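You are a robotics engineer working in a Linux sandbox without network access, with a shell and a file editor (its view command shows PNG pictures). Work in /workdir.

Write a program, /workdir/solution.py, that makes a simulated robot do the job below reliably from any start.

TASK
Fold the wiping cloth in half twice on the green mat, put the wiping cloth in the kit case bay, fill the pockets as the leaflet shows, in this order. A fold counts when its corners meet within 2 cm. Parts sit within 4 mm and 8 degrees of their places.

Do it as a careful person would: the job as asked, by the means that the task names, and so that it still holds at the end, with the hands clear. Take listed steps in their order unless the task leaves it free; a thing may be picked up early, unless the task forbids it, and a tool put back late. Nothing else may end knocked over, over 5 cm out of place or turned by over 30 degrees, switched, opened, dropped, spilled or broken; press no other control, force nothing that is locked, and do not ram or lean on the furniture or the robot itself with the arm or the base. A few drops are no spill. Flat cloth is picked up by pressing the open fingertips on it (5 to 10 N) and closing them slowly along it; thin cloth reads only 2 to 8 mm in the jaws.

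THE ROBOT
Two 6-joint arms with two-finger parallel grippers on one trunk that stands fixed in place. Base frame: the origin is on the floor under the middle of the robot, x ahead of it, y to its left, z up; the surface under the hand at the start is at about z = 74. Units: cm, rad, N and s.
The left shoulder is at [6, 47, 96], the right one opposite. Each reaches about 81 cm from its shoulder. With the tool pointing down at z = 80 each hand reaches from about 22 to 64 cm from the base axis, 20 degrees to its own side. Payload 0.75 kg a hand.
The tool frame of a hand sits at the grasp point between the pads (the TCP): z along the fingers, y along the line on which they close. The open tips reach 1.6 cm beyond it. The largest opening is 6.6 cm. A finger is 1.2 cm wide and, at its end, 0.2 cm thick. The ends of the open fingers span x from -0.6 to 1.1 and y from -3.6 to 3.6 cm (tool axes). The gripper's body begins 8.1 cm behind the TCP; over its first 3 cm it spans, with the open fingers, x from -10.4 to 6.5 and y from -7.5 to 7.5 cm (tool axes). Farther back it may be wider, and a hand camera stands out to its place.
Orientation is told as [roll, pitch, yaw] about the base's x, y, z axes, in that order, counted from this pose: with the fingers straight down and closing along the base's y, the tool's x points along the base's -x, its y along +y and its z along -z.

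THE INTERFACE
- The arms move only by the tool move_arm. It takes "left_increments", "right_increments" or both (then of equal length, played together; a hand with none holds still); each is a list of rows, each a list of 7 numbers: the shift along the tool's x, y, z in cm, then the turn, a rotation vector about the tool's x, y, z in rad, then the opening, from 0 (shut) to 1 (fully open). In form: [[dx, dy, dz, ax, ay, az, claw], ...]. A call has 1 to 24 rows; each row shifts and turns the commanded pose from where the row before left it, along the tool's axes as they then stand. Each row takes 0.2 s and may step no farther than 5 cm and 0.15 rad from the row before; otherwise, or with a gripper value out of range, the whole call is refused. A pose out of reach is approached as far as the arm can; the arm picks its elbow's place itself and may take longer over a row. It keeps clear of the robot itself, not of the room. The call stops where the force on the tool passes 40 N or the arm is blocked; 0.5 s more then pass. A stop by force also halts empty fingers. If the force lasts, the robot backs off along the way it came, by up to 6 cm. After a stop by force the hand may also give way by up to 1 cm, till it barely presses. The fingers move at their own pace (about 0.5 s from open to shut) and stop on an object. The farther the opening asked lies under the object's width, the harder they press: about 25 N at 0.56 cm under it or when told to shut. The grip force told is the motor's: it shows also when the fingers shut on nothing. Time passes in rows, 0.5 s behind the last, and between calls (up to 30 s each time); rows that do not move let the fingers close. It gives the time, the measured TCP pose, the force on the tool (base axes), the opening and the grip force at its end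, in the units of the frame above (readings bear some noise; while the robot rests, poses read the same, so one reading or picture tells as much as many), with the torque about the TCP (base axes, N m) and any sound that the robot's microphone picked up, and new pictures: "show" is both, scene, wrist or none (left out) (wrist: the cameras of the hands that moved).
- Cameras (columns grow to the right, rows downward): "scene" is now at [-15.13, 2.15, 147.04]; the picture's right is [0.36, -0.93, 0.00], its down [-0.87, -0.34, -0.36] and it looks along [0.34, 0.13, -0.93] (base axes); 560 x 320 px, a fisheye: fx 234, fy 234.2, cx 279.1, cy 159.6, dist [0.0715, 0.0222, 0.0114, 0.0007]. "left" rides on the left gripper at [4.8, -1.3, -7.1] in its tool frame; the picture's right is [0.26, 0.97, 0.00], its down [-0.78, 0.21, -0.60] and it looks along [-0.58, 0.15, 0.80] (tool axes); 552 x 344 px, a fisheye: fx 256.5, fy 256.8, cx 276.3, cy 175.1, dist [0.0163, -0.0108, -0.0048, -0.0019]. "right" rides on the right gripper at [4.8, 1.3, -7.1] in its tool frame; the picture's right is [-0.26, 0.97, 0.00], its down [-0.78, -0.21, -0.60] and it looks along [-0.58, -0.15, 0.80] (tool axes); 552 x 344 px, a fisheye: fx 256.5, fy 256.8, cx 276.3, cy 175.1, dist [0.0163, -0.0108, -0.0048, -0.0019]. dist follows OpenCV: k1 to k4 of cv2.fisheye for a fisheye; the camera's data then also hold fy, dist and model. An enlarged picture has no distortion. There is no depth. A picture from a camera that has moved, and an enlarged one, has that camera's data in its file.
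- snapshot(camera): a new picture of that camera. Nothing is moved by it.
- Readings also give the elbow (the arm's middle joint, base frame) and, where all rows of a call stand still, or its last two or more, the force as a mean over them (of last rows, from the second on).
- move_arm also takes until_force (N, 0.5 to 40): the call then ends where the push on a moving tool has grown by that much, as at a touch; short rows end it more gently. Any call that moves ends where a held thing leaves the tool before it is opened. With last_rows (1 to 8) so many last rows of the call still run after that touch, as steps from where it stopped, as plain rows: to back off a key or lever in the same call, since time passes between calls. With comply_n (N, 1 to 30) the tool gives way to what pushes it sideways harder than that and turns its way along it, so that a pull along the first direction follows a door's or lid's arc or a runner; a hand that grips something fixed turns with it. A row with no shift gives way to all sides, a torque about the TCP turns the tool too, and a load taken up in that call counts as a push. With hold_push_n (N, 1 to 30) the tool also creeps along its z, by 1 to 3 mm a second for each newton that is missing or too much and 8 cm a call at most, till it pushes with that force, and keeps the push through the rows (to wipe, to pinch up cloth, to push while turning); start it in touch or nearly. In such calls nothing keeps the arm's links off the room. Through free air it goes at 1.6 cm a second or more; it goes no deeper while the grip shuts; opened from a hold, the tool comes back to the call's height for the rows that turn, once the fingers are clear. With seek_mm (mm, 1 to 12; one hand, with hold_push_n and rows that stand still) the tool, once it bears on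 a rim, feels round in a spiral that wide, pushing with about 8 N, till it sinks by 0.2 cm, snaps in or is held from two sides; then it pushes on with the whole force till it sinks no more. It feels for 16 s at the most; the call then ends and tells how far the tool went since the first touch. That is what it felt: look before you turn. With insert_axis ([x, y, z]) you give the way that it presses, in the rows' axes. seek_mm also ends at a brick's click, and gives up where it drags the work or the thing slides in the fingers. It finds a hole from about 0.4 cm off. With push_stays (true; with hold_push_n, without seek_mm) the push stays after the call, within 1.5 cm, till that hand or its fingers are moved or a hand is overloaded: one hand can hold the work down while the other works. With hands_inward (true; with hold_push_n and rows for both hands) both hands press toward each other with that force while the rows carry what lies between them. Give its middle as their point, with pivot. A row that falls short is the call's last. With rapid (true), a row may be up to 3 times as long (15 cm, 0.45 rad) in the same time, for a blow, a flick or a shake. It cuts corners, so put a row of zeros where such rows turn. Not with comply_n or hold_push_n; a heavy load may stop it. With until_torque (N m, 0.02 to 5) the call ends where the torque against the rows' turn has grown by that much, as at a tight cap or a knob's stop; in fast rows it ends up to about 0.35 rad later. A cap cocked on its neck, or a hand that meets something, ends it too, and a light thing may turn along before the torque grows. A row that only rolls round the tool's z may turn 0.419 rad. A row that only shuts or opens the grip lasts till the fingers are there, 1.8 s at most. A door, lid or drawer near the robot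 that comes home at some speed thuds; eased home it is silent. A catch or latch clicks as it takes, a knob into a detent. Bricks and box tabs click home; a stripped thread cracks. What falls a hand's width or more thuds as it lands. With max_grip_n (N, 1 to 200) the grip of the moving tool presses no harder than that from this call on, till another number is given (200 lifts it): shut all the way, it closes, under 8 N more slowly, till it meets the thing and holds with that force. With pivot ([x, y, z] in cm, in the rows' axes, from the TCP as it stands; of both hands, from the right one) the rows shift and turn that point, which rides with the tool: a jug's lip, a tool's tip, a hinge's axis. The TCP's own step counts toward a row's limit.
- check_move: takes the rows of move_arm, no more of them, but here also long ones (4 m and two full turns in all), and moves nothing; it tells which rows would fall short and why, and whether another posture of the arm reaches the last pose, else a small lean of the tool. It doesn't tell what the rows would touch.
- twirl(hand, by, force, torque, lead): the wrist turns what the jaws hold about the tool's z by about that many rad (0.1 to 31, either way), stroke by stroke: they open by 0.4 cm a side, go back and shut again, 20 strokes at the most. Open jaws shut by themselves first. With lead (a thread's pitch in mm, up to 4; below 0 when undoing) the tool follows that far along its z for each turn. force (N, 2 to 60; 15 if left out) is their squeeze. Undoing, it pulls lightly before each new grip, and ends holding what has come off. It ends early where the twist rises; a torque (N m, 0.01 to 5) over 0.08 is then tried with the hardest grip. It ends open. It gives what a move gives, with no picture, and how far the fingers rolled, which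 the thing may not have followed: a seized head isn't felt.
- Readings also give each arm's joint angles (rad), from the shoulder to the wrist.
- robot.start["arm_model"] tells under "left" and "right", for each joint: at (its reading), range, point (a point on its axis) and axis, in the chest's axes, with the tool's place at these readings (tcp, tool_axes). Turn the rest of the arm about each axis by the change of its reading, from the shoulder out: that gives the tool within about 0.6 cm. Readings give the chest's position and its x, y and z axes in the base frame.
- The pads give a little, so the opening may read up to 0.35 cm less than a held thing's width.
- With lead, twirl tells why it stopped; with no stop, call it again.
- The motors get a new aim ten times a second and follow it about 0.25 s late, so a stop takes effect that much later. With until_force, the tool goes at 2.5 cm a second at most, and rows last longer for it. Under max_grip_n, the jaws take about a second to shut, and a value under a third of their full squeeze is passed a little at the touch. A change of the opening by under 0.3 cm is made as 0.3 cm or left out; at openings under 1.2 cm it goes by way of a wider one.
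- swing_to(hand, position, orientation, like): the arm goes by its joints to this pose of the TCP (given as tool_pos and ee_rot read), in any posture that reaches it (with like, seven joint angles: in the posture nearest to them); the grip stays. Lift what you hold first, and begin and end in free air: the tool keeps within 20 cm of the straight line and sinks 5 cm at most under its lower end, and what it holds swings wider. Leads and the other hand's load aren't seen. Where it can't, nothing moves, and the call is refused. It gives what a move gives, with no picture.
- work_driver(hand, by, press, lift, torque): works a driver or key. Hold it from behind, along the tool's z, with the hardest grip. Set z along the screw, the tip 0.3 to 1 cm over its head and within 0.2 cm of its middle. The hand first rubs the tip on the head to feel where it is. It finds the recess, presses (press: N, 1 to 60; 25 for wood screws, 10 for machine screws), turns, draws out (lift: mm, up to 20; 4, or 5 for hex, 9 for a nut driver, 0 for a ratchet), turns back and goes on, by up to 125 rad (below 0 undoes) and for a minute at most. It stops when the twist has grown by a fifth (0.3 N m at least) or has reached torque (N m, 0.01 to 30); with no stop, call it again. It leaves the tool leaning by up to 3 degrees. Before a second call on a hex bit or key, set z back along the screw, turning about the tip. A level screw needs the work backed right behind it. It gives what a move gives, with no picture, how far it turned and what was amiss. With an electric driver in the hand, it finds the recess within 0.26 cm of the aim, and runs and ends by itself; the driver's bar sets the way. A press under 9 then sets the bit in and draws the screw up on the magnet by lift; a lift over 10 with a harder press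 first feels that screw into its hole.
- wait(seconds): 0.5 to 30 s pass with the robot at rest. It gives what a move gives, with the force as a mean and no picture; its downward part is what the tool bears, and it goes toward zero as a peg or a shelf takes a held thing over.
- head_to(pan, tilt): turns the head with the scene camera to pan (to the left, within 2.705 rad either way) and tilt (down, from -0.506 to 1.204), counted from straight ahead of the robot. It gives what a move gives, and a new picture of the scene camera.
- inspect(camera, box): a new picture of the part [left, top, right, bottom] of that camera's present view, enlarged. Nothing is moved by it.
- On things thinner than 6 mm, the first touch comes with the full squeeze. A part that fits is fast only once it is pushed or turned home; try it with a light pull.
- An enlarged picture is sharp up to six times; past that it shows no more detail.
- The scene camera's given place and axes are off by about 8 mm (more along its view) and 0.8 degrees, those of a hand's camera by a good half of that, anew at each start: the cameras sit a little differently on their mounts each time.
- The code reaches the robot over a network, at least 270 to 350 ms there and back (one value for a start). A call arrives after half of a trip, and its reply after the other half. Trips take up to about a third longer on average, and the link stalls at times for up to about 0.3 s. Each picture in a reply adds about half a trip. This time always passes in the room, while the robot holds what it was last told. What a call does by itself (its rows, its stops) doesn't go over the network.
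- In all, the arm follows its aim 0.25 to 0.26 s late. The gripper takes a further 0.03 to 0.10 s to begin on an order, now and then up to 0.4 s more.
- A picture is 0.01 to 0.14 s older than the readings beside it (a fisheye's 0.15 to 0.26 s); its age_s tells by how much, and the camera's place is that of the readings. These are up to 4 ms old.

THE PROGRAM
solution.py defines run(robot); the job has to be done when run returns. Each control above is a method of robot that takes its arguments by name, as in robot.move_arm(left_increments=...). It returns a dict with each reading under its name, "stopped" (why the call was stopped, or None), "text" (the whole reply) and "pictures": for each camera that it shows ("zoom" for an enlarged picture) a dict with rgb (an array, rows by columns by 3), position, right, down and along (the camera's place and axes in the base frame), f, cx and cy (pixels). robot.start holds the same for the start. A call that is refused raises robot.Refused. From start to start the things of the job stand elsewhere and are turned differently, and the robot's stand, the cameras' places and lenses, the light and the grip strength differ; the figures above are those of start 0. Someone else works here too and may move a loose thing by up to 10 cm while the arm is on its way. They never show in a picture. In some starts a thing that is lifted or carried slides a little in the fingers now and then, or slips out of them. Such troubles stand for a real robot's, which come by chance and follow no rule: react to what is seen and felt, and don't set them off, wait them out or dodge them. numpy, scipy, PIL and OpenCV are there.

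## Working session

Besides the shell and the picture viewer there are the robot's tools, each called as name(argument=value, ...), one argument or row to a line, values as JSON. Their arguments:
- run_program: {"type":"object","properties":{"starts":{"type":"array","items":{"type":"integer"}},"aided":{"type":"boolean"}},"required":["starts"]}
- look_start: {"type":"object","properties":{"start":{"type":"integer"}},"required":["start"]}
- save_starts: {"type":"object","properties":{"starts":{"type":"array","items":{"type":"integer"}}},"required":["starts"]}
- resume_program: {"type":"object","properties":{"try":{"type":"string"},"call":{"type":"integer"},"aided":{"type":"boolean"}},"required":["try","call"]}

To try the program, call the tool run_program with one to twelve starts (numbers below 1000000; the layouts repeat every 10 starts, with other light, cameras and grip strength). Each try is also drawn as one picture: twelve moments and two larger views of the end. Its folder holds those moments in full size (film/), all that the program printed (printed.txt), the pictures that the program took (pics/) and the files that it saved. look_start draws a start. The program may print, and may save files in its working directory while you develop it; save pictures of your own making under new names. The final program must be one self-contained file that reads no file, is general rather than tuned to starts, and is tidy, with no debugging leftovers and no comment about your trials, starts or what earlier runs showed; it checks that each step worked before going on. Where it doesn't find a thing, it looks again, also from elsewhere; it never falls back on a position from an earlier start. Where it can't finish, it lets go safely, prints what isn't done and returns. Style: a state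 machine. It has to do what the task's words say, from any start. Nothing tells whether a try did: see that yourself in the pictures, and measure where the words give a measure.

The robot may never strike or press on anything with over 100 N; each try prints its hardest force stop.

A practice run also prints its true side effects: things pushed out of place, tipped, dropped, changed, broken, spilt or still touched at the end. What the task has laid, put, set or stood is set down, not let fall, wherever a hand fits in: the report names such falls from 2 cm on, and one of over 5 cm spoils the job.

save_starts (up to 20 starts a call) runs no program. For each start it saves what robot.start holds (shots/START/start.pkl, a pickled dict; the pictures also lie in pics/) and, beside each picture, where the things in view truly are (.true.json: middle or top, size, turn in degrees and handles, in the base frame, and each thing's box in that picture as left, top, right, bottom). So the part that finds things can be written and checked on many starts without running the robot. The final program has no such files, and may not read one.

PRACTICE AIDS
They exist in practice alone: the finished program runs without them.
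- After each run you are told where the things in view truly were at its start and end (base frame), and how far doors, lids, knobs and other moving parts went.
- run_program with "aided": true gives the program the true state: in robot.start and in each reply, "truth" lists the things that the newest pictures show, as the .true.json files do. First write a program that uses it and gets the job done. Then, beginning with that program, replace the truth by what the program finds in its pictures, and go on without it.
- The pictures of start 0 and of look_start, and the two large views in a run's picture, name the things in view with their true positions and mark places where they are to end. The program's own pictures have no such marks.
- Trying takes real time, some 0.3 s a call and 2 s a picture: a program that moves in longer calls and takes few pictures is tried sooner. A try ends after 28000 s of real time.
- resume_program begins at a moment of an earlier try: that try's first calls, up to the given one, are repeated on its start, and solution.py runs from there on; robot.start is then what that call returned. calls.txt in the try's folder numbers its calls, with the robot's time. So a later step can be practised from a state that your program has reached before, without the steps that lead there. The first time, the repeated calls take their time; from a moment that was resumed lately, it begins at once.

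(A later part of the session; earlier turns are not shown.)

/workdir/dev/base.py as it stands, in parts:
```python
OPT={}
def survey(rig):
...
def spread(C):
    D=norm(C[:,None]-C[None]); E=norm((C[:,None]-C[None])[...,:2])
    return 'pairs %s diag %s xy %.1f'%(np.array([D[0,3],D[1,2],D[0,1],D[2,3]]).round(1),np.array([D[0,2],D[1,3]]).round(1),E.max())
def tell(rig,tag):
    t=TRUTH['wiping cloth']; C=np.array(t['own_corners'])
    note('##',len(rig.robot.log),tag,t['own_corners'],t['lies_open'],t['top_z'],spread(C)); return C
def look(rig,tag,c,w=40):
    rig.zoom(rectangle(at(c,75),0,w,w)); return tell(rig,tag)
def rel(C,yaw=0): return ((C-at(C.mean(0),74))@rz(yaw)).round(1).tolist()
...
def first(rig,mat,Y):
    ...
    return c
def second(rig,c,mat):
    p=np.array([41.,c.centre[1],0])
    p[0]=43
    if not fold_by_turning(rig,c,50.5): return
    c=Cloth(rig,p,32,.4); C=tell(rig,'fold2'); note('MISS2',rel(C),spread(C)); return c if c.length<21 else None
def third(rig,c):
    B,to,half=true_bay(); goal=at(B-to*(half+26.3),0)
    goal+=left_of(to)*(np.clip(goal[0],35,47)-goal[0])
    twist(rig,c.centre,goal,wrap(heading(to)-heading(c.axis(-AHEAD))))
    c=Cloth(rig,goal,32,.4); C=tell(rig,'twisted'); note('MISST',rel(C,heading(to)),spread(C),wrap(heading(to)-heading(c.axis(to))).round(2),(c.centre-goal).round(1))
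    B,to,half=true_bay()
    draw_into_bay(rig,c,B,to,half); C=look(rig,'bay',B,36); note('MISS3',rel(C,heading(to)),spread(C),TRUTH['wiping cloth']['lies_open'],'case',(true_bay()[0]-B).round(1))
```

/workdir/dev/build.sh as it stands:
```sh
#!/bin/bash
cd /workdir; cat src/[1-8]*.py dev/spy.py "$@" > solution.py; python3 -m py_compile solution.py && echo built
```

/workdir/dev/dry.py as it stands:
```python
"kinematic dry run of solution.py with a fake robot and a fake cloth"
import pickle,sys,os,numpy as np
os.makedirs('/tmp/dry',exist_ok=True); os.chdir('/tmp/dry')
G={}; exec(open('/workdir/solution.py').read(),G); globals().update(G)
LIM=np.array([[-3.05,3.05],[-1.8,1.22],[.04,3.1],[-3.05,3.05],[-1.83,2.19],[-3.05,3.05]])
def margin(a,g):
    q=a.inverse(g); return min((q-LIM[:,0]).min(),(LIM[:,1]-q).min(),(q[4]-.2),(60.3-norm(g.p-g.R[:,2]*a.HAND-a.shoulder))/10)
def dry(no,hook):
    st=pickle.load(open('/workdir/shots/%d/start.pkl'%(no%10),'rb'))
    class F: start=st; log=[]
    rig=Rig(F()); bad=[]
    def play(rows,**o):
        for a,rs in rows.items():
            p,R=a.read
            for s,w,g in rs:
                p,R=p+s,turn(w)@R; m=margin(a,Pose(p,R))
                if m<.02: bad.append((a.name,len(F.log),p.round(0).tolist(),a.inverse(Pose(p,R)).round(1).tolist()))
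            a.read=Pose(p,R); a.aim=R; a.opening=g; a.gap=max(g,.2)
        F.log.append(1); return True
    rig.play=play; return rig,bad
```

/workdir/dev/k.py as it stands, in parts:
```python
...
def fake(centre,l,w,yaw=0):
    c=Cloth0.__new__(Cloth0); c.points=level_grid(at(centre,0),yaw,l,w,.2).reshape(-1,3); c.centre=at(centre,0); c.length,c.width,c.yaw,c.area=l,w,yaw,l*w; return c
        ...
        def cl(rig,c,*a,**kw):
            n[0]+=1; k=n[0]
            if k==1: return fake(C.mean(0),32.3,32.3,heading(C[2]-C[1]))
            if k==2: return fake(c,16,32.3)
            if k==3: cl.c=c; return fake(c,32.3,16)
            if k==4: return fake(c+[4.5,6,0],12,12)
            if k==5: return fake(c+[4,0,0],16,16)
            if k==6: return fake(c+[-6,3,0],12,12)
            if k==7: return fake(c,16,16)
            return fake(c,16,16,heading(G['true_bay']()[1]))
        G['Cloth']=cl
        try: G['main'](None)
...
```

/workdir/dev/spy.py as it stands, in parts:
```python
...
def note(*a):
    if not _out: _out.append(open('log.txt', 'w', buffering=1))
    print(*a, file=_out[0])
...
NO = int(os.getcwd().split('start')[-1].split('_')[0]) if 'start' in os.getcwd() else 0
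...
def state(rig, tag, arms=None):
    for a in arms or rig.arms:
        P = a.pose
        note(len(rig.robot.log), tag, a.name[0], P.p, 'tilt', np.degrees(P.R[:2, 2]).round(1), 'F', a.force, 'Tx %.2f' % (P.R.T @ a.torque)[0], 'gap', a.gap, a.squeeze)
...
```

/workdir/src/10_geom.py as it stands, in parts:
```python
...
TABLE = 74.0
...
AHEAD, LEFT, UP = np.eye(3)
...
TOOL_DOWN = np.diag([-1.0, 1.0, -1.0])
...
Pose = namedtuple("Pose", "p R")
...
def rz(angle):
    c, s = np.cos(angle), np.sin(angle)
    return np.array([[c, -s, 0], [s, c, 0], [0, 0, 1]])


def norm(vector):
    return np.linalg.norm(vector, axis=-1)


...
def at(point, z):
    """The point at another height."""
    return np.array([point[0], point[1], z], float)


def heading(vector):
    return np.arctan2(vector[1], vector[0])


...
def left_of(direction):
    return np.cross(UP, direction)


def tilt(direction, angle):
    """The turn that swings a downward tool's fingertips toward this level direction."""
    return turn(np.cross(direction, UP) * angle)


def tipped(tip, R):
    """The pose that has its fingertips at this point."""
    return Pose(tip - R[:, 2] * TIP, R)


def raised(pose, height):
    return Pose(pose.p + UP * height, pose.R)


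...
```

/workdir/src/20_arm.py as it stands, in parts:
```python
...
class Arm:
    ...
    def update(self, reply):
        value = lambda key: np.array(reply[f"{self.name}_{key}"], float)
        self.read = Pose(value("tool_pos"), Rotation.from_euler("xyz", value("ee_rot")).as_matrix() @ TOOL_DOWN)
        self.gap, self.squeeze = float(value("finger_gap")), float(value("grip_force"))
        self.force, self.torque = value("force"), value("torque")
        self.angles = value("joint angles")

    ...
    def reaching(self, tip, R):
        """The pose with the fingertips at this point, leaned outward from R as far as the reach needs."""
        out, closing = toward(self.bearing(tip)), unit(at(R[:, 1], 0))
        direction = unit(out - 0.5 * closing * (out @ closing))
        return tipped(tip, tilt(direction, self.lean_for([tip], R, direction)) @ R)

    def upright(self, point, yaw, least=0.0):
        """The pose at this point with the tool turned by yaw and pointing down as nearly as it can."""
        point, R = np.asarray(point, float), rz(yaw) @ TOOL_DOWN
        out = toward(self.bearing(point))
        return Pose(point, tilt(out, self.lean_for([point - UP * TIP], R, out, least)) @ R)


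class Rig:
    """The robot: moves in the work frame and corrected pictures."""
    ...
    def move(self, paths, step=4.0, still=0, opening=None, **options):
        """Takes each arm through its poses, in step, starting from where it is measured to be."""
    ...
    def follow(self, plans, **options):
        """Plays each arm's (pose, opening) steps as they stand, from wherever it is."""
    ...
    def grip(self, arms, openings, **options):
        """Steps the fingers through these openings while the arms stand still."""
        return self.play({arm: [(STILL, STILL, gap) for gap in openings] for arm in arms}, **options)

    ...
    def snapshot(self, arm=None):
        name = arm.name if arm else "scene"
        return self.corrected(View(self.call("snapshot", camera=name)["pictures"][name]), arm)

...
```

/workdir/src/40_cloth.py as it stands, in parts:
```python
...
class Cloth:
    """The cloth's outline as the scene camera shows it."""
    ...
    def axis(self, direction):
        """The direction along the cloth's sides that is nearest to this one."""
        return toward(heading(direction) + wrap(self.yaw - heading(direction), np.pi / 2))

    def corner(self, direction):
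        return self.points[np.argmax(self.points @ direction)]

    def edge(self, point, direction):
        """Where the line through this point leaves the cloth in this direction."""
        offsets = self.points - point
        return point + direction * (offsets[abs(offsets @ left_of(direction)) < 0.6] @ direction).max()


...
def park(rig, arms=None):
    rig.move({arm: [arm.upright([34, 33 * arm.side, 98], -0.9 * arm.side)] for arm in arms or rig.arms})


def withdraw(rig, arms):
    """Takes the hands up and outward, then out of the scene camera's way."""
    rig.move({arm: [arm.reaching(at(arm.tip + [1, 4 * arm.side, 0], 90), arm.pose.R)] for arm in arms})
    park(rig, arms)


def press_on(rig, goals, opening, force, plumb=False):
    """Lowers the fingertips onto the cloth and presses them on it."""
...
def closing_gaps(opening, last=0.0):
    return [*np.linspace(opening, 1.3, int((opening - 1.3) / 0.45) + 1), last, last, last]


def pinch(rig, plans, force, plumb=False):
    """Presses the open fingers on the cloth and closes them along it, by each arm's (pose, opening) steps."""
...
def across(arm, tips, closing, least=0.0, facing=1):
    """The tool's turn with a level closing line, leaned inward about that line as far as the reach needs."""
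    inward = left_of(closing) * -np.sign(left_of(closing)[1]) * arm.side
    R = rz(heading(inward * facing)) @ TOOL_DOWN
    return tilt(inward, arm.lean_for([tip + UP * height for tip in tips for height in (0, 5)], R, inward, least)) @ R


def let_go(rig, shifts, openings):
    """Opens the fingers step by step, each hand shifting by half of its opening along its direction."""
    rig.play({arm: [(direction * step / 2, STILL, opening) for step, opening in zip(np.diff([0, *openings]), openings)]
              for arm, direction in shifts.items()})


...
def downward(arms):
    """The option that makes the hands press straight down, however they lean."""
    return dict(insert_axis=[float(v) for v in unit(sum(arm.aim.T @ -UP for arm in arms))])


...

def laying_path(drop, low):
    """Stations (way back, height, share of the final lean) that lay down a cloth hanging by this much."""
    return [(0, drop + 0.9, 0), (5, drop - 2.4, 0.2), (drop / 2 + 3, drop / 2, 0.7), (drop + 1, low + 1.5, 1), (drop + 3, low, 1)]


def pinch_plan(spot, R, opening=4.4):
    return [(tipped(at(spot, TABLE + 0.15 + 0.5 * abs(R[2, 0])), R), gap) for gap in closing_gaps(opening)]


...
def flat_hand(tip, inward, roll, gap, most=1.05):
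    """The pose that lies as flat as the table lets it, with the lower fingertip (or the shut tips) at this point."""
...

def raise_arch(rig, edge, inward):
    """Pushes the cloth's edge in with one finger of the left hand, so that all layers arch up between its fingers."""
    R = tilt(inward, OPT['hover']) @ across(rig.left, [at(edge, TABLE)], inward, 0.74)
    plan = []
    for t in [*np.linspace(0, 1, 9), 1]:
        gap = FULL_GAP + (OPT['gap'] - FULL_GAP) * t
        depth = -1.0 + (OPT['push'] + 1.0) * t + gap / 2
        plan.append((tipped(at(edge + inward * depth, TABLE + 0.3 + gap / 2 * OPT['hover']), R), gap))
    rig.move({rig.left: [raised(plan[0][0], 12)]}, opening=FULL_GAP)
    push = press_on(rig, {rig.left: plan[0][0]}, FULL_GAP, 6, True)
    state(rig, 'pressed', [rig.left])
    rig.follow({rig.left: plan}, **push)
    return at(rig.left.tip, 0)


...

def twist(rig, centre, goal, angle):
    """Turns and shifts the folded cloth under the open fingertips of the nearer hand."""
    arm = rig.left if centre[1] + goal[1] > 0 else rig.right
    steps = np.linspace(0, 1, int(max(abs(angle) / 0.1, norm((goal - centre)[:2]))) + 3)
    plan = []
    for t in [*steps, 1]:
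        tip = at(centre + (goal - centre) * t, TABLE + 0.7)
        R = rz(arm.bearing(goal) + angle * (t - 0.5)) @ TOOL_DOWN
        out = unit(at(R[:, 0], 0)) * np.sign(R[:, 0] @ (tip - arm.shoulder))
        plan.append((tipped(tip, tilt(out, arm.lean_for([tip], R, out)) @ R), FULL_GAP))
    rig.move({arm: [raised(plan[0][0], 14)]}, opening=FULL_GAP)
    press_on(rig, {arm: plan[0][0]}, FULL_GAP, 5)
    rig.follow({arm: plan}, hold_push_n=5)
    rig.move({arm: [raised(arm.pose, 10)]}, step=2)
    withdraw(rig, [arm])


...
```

```bash
cd /workdir; cp src/40_cloth.py dev/old_cloth_037.py; python3 - <<'E'
s=open('src/40_cloth.py').read()
a=s.index('def raise_arch'); b=s.index('def twist')
new='''def side_middle(cloth, ahead, out):
    """The point of the strip's side that lies midway between its ends, and the length between those ends."""
    ends = np.array([cloth.corner(out + ahead * way) for way in (1, -1)])
    return np.mean([cloth.edge(ends.mean(0) + ahead * way, out) for way in (-4, 4)], 0), norm(ends[0] - ends[1])


def push_up_ruck(rig, spot, ahead):
    """Pushes the strip's halves toward each other under a fingertip each, so that both layers rise between them."""
    plans = {}
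    for arm in rig.arms:
        tips = [at(spot + (ahead * half - left_of(ahead) * 0.4) * arm.side, TABLE + 0.5)
                for half in [*np.linspace(4.5, OPT['base'], 8), OPT['base'], OPT['base']]]
        R = across(arm, tips, ahead, 0.66, -1)
        plans[arm] = [(tipped(tip, R), 0.0) for tip in tips]
    rig.move({arm: [arm.upright([36, 28 * arm.side, 98], 0.3 * arm.side)] for arm in rig.arms}, opening=0)
    rig.move({arm: [Pose(plan[0][0].p + [0, 5 * arm.side, 12], plan[0][0].R)] for arm, plan in plans.items()})
    rig.follow(plans, **press_on(rig, {arm: plan[0][0] for arm, plan in plans.items()}, 0.0, 4, True))
    rig.move({arm: [Pose(arm.pose.p + UP * 8 + ahead * arm.side * 1.5, arm.pose.R)] for arm in plans}, step=2)
    rig.move({arm: [arm.upright([36, 30 * arm.side, 97], 0.3 * arm.side)] for arm in rig.arms})
    park(rig)


def grip_arch(rig, mouth, inward, opening=5.0):
    """Slips a finger of the right hand into the arch and shuts on its crown."""
    arm = rig.right
    pose = lambda depth, height, gap=opening: flat_hand(at(mouth + inward * depth, TABLE + height), inward, 0.0, gap)
    rig.move({arm: [tipped(at(mouth - inward * 10, 90), tilt(inward, 0.75) @ TOOL_DOWN), pose(-3, 8)]}, opening=opening)
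    for height, step in ((2.2, 2.0), (1.1, 0.5), (0.3, 0.4)):
        rig.move({arm: [raised(pose(-1.5, 0.2), height)]}, step, still=1)
    down = dict(hold_push_n=3, **downward([arm]))
    rig.grip([arm], [opening] * 5, **down)
    look(rig, 'arch', mouth, 20); rig.snapshot(arm)
    rig.follow({arm: [(pose(depth, 0.2), opening) for depth in [*np.linspace(-1.5, OPT['under'], 9), OPT['under']]]}, **down)
    rig.follow({arm: [(pose(OPT['under'], 0.2 + 1.3 * (1 - gap / opening), gap), gap) for gap in closing_gaps(opening)]})
    C = look(rig, 'shut', mouth + inward * 6, 36); rig.snapshot(arm); note('tip', (arm.tip - mouth).round(1), 'mid', (arm.tip - C.mean(0)).round(1), arm.gap)


def fold_strip(rig, cloth, begin):
    """Lifts the strip by the middle of its sides and lays it down doubled. Its open side is on the right."""
    left, right = rig.arms
    ahead = cloth.axis(AHEAD)
    aside = left_of(ahead)
    mouth, length = side_middle(cloth, ahead, -aside)
    width = (side_middle(cloth, ahead, aside)[0] - mouth) @ aside
    if OPT['order'] != 'L':
        push_up_ruck(rig, mouth + aside * OPT['inset'], ahead)
        cloth = Cloth(rig, cloth.centre, 40); tell(rig, 'ruck')
    spot = side_middle(cloth, ahead, aside)[0] - aside * OPT['spine']
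    R = tilt(-ahead, OPT['bias']) @ across(left, [at(spot, TABLE)], ahead, 0.3)

    def take_spine():
        pinch(rig, {left: pinch_plan(spot, R, OPT['op2'])}, 7, True)
        rig.move({left: [tipped(at(spot - aside * 0.5, TABLE + OPT['lift']), R)]}, step=1.5, still=1)

    if OPT['order'] != 'RL':
        take_spine()
        cloth = Cloth(rig, cloth.centre, 40); tell(rig, 'spine')
    mouth, now = side_middle(cloth, ahead, -aside)
    note('length', round(length, 1), round(now, 1), 'width', round(width, 1), 'mouth', mouth, 'spot', spot)
    grip_arch(rig, mouth + ahead * OPT['shift'], aside)
    if OPT['order'] == 'RL':
        take_spine()
    span = (width - OPT['spine'] - OPT['under']) * OPT['taut']
    drops = {left: length / 2 - OPT['op2'] / 2 + 0.5, right: length / 2}
    paths = {arm: laying_path(drops[arm], low, OPT['drag']) for arm, low in ((left, 1.1), (right, 1.6))}
    centre = (left.tip + right.tip) / 2

    def poses(arm, point, height, share=0):
        tip = at(point + LEFT * arm.side * span / 2, TABLE + height)
        if arm is left:
            return left.reaching(tip, tilt(AHEAD, share * 0.4) @ rz(-heading(ahead)) @ R)
        return flat_hand(tip, LEFT, share * OPT['roll'], 0.0, 1.3)

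    rig.move({arm: [poses(arm, centre, drops[arm] - 8)] for arm in rig.arms}, step=1.5, still=1)
    state(rig, 'LIFT'); look(rig, 'lift2', centre, 36)
    if min(arm.gap for arm in rig.arms) < 0.1:
        return False
    rig.move({arm: [poses(arm, point, drops[arm] + 4) for point in (centre, begin)] for arm in rig.arms}, step=2, still=3)
    C = look(rig, 'hang', begin + AHEAD * 8, 40); note('hang', *[arm.tip for arm in rig.arms])
    rig.move({arm: [poses(arm, begin - AHEAD * back, height, share) for back, height, share in paths[arm]] for arm in rig.arms}, step=1.2, still=1)
    end = at((left.tip + right.tip) / 2, 0) + AHEAD * 7
    look(rig, 'laid2', end, 30); note('laid', *[arm.tip for arm in rig.arms])
    let_go(rig, {right: -AHEAD}, (1.5, 2.6, 2.6))
    held = right.pose
    rig.move({right: [Pose(held.p - held.R[:, 2] * 5, held.R), Pose(held.p - held.R[:, 2] * 7 + UP * 6, held.R)]}, step=1.0)
    look(rig, 'out2', end, 30)
    let_go(rig, {left: -AHEAD}, (1.5, 2.6, 2.6))
    held = left.pose
    rig.move({left: [Pose(held.p - AHEAD * 2 + UP * 1.5, held.R), Pose(held.p - AHEAD * 3 + UP * 9, held.R)]}, step=1.2)
    withdraw(rig, rig.arms)
    return True


'''
s=s[:a]+new+s[b:]
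s=s.replace('''def laying_path(drop, low):''','''def laying_path(drop, low, drag=3):''')
s=s.replace('''[(0, drop + 0.9, 0), (5, drop - 2.4, 0.2), (drop / 2 + 3, drop / 2, 0.7), (drop + 1, low + 1.5, 1), (drop + 3, low, 1)]''','''[(0, drop + 0.9, 0), (2 + drag, drop - 2.4, 0.2), (drop / 2 + drag, drop / 2, 0.7),
            (drop + drag - 2, low + 1.5, 1), (drop + drag, low, 1)]''')
open('src/40_cloth.py','w').write(s)
s=open('dev/base.py').read()
a=s.index('def second'); b=s.index('def third')
s=s[:a]+'''def second(rig,c,mat):
    p=np.array([39.,c.centre[1],0])
    if not fold_strip(rig,c,p+AHEAD*(8+OPT['drag'])): return
    c=Cloth(rig,p,32,.4); C=tell(rig,'fold2'); note('MISS2',rel(C),spread(C)); return c if c.length<21 else None
'''+s[b:]
open('dev/base.py','w').write(s)
E
cat > dev/f1.py <<'E'
def main(robot):
    rig=Rig(robot); mat=survey(rig); v=NO//10%100%12; Y=[12,5,5,6,6,5,6,10,5,5][NO%10]
    o=['RL','LR','L'][v%3]
    F=dict(order=o,inset=[7.5,4.5][v//3%2],drag=[3,5][v//6],lift={'RL':3,'LR':[3,4.5][v//6],'L':[6.5,8][v//3%2]}[o],op2=[4.4,5.2][v%2])
    T=dict(pin=5,under=2.8,saw=0,ramp=1.05,down=3)
    OPT.update(F,**T,spin=1,arm=12,leadin=2,spine=1.5,f1=7,op1=4.4,X=42.8,over=.1,bias=.01,base=2.1,shift=0,taut=1.0,roll=1.45); note('VAR',F)
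    c=first(rig,mat,Y); c=c and second(rig,c,mat)
E
python3 - <<'E'
s=open('/workdir/dev/k.py').read()
a=s.index("            if k==4:"); b=s.index("        G['Cloth']=cl")
s=s[:a]+"            if (a or [0])[0]==40: return fake(c,29.5,16)\n            return fake(c,16,16,heading(G['true_bay']()[1]))\n"+s[b:]
open('/workdir/dev/k.py','w').write(s)
E
dev/build.sh dev/base.py dev/f1.py; python3 dev/k.py 0 7 11 | grep -v ", 21,"
```

```text
built
0 ('left', 51, [36.0, 18.0, 80.0], [-0.8, 0.3, 2.2, 0.0, 0.2, 0.8])
0 ('left', 54, [31.0, 18.0, 77.0], [-0.9, 0.4, 2.3, 2.1, 0.1, -1.3])
70 ('left', 51, [37.0, 18.0, 80.0], [-0.8, 0.3, 2.2, 0.0, 0.2, 0.9])
70 ('left', 54, [32.0, 18.0, 77.0], [-0.9, 0.4, 2.3, 2.1, 0.1, -1.3])
110 ('left', 40, [37.0, 18.0, 80.0], [-0.8, 0.3, 2.2, 0.0, 0.2, 0.9])
110 ('left', 44, [30.0, 18.0, 77.0], [-0.9, 0.4, 2.4, 2.0, 0.1, -1.2])
1 ('left', 51, [34.0, 11.0, 78.0], [-1.0, 0.5, 2.1, 0.7, 0.2, -0.0])
1 ('left', 54, [31.0, 11.0, 77.0], [-1.0, 0.5, 2.1, 1.1, 0.2, -0.4])
71 ('left', 51, [34.0, 11.0, 78.0], [-1.0, 0.5, 2.0, 0.7, 0.2, 0.0])
71 ('left', 54, [32.0, 11.0, 77.0], [-1.0, 0.5, 2.1, 1.1, 0.2, -0.4])
111 ('left', 40, [34.0, 11.0, 78.0], [-1.0, 0.5, 2.0, 0.7, 0.2, 0.0])
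111 ('left', 44, [30.0, 11.0, 77.0], [-1.0, 0.5, 2.1, 1.1, 0.2, -0.4])
2 ('left', 51, [34.0, 11.0, 78.0], [-1.0, 0.5, 2.1, 0.7, 0.2, -0.0])
2 ('left', 54, [31.0, 11.0, 77.0], [-1.0, 0.5, 2.1, 1.1, 0.2, -0.4])
72 ('left', 51, [34.0, 11.0, 78.0], [-1.0, 0.5, 2.0, 0.7, 0.2, 0.0])
72 ('left', 54, [32.0, 11.0, 77.0], [-1.0, 0.5, 2.1, 1.1, 0.2, -0.4])
112 ('left', 40, [34.0, 11.0, 78.0], [-1.0, 0.5, 2.0, 0.7, 0.2, 0.0])
112 ('left', 44, [30.0, 11.0, 77.0], [-1.0, 0.5, 2.1, 1.1, 0.2, -0.4])
3 ('left', 51, [35.0, 12.0, 79.0], [-0.9, 0.4, 2.1, 0.5, 0.2, 0.2])
3 ('left', 54, [31.0, 12.0, 77.0], [-1.0, 0.5, 2.1, 1.2, 0.2, -0.5])
73 ('left', 51, [35.0, 12.0, 79.0], [-0.9, 0.4, 2.0, 0.5, 0.2, 0.2])
73 ('left', 54, [32.0, 12.0, 77.0], [-1.0, 0.5, 2.1, 1.1, 0.2, -0.5])
113 ('left', 40, [35.0, 12.0, 79.0], [-0.9, 0.4, 2.0, 0.5, 0.2, 0.2])
113 ('left', 44, [30.0, 12.0, 77.0], [-1.0, 0.4, 2.2, 1.2, 0.2, -0.5])
4 ('left', 51, [35.0, 12.0, 79.0], [-0.9, 0.4, 2.1, 0.5, 0.2, 0.2])
4 ('left', 54, [31.0, 12.0, 77.0], [-1.0, 0.5, 2.1, 1.2, 0.2, -0.5])
74 ('left', 51, [35.0, 12.0, 79.0], [-0.9, 0.4, 2.0, 0.5, 0.2, 0.2])
74 ('left', 54, [32.0, 12.0, 77.0], [-1.0, 0.5, 2.1, 1.1, 0.2, -0.5])
114 ('left', 40, [35.0, 12.0, 79.0], [-0.9, 0.4, 2.0, 0.5, 0.2, 0.2])
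114 ('left', 44, [30.0, 12.0, 77.0], [-1.0, 0.4, 2.2, 1.2, 0.2, -0.5])
5 ('left', 51, [34.0, 11.0, 78.0], [-1.0, 0.5, 2.1, 0.7, 0.2, -0.0])
5 ('left', 54, [31.0, 11.0, 77.0], [-1.0, 0.5, 2.1, 1.1, 0.2, -0.4])
75 ('left', 51, [34.0, 11.0, 78.0], [-1.0, 0.5, 2.0, 0.7, 0.2, 0.0])
75 ('left', 54, [32.0, 11.0, 77.0], [-1.0, 0.5, 2.1, 1.1, 0.2, -0.4])
115 ('left', 40, [34.0, 11.0, 78.0], [-1.0, 0.5, 2.0, 0.7, 0.2, 0.0])
115 ('left', 44, [30.0, 11.0, 77.0], [-1.0, 0.5, 2.1, 1.1, 0.2, -0.4])
6 ('left', 51, [35.0, 12.0, 79.0], [-0.9, 0.4, 2.1, 0.5, 0.2, 0.2])
6 ('left', 54, [31.0, 12.0, 77.0], [-1.0, 0.5, 2.1, 1.2, 0.2, -0.5])
76 ('left', 51, [35.0, 12.0, 79.0], [-0.9, 0.4, 2.0, 0.5, 0.2, 0.2])
76 ('left', 54, [32.0, 12.0, 77.0], [-1.0, 0.5, 2.1, 1.1, 0.2, -0.5])
116 ('left', 40, [35.0, 12.0, 79.0], [-0.9, 0.4, 2.0, 0.5, 0.2, 0.2])
116 ('left', 44, [30.0, 12.0, 77.0], [-1.0, 0.4, 2.2, 1.2, 0.2, -0.5])
7 ('left', 51, [36.0, 16.0, 80.0], [-0.8, 0.4, 2.1, 0.1, 0.2, 0.7])
7 ('left', 54, [31.0, 16.0, 77.0], [-0.9, 0.4, 2.3, 1.7, 0.1, -1.0])
77 ('left', 51, [37.0, 16.0, 80.0], [-0.8, 0.4, 2.1, 0.1, 0.2, 0.7])
77 ('left', 54, [32.0, 16.0, 77.0], [-0.9, 0.4, 2.3, 1.7, 0.1, -1.0])
117 ('left', 40, [37.0, 16.0, 80.0], [-0.8, 0.4, 2.1, 0.1, 0.2, 0.7])
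117 ('left', 44, [30.0, 16.0, 77.0], [-1.0, 0.4, 2.3, 1.6, 0.1, -0.9])
8 ('left', 51, [34.0, 11.0, 78.0], [-1.0, 0.5, 2.1, 0.7, 0.2, -0.0])
8 ('left', 54, [31.0, 11.0, 77.0], [-1.0, 0.5, 2.1, 1.1, 0.2, -0.4])
78 ('left', 51, [34.0, 11.0, 78.0], [-1.0, 0.5, 2.0, 0.7, 0.2, 0.0])
78 ('left', 54, [32.0, 11.0, 77.0], [-1.0, 0.5, 2.1, 1.1, 0.2, -0.4])
118 ('left', 40, [34.0, 11.0, 78.0], [-1.0, 0.5, 2.0, 0.7, 0.2, 0.0])
118 ('left', 44, [30.0, 11.0, 77.0], [-1.0, 0.5, 2.1, 1.1, 0.2, -0.4])
9 ('left', 51, [34.0, 11.0, 78.0], [-1.0, 0.5, 2.1, 0.7, 0.2, -0.0])
9 ('left', 54, [31.0, 11.0, 77.0], [-1.0, 0.5, 2.1, 1.1, 0.2, -0.4])
79 ('left', 51, [34.0, 11.0, 78.0], [-1.0, 0.5, 2.0, 0.7, 0.2, 0.0])
79 ('left', 54, [32.0, 11.0, 77.0], [-1.0, 0.5, 2.1, 1.1, 0.2, -0.4])
119 ('left', 40, [34.0, 11.0, 78.0], [-1.0, 0.5, 2.0, 0.7, 0.2, 0.0])
119 ('left', 44, [30.0, 11.0, 77.0], [-1.0, 0.5, 2.1, 1.1, 0.2, -0.4])
```

```bash
cd /workdir; sed -i 's/tilt(AHEAD, share \* 0.4) @ rz(-heading(ahead)) @ R)/tilt(AHEAD, share * 0.1) @ rz(-heading(ahead)) @ R)/' src/40_cloth.py; dev/build.sh dev/base.py dev/f1.py; python3 dev/k.py 0 7 11 | grep -v ", 21," | head
```

```text
built
```

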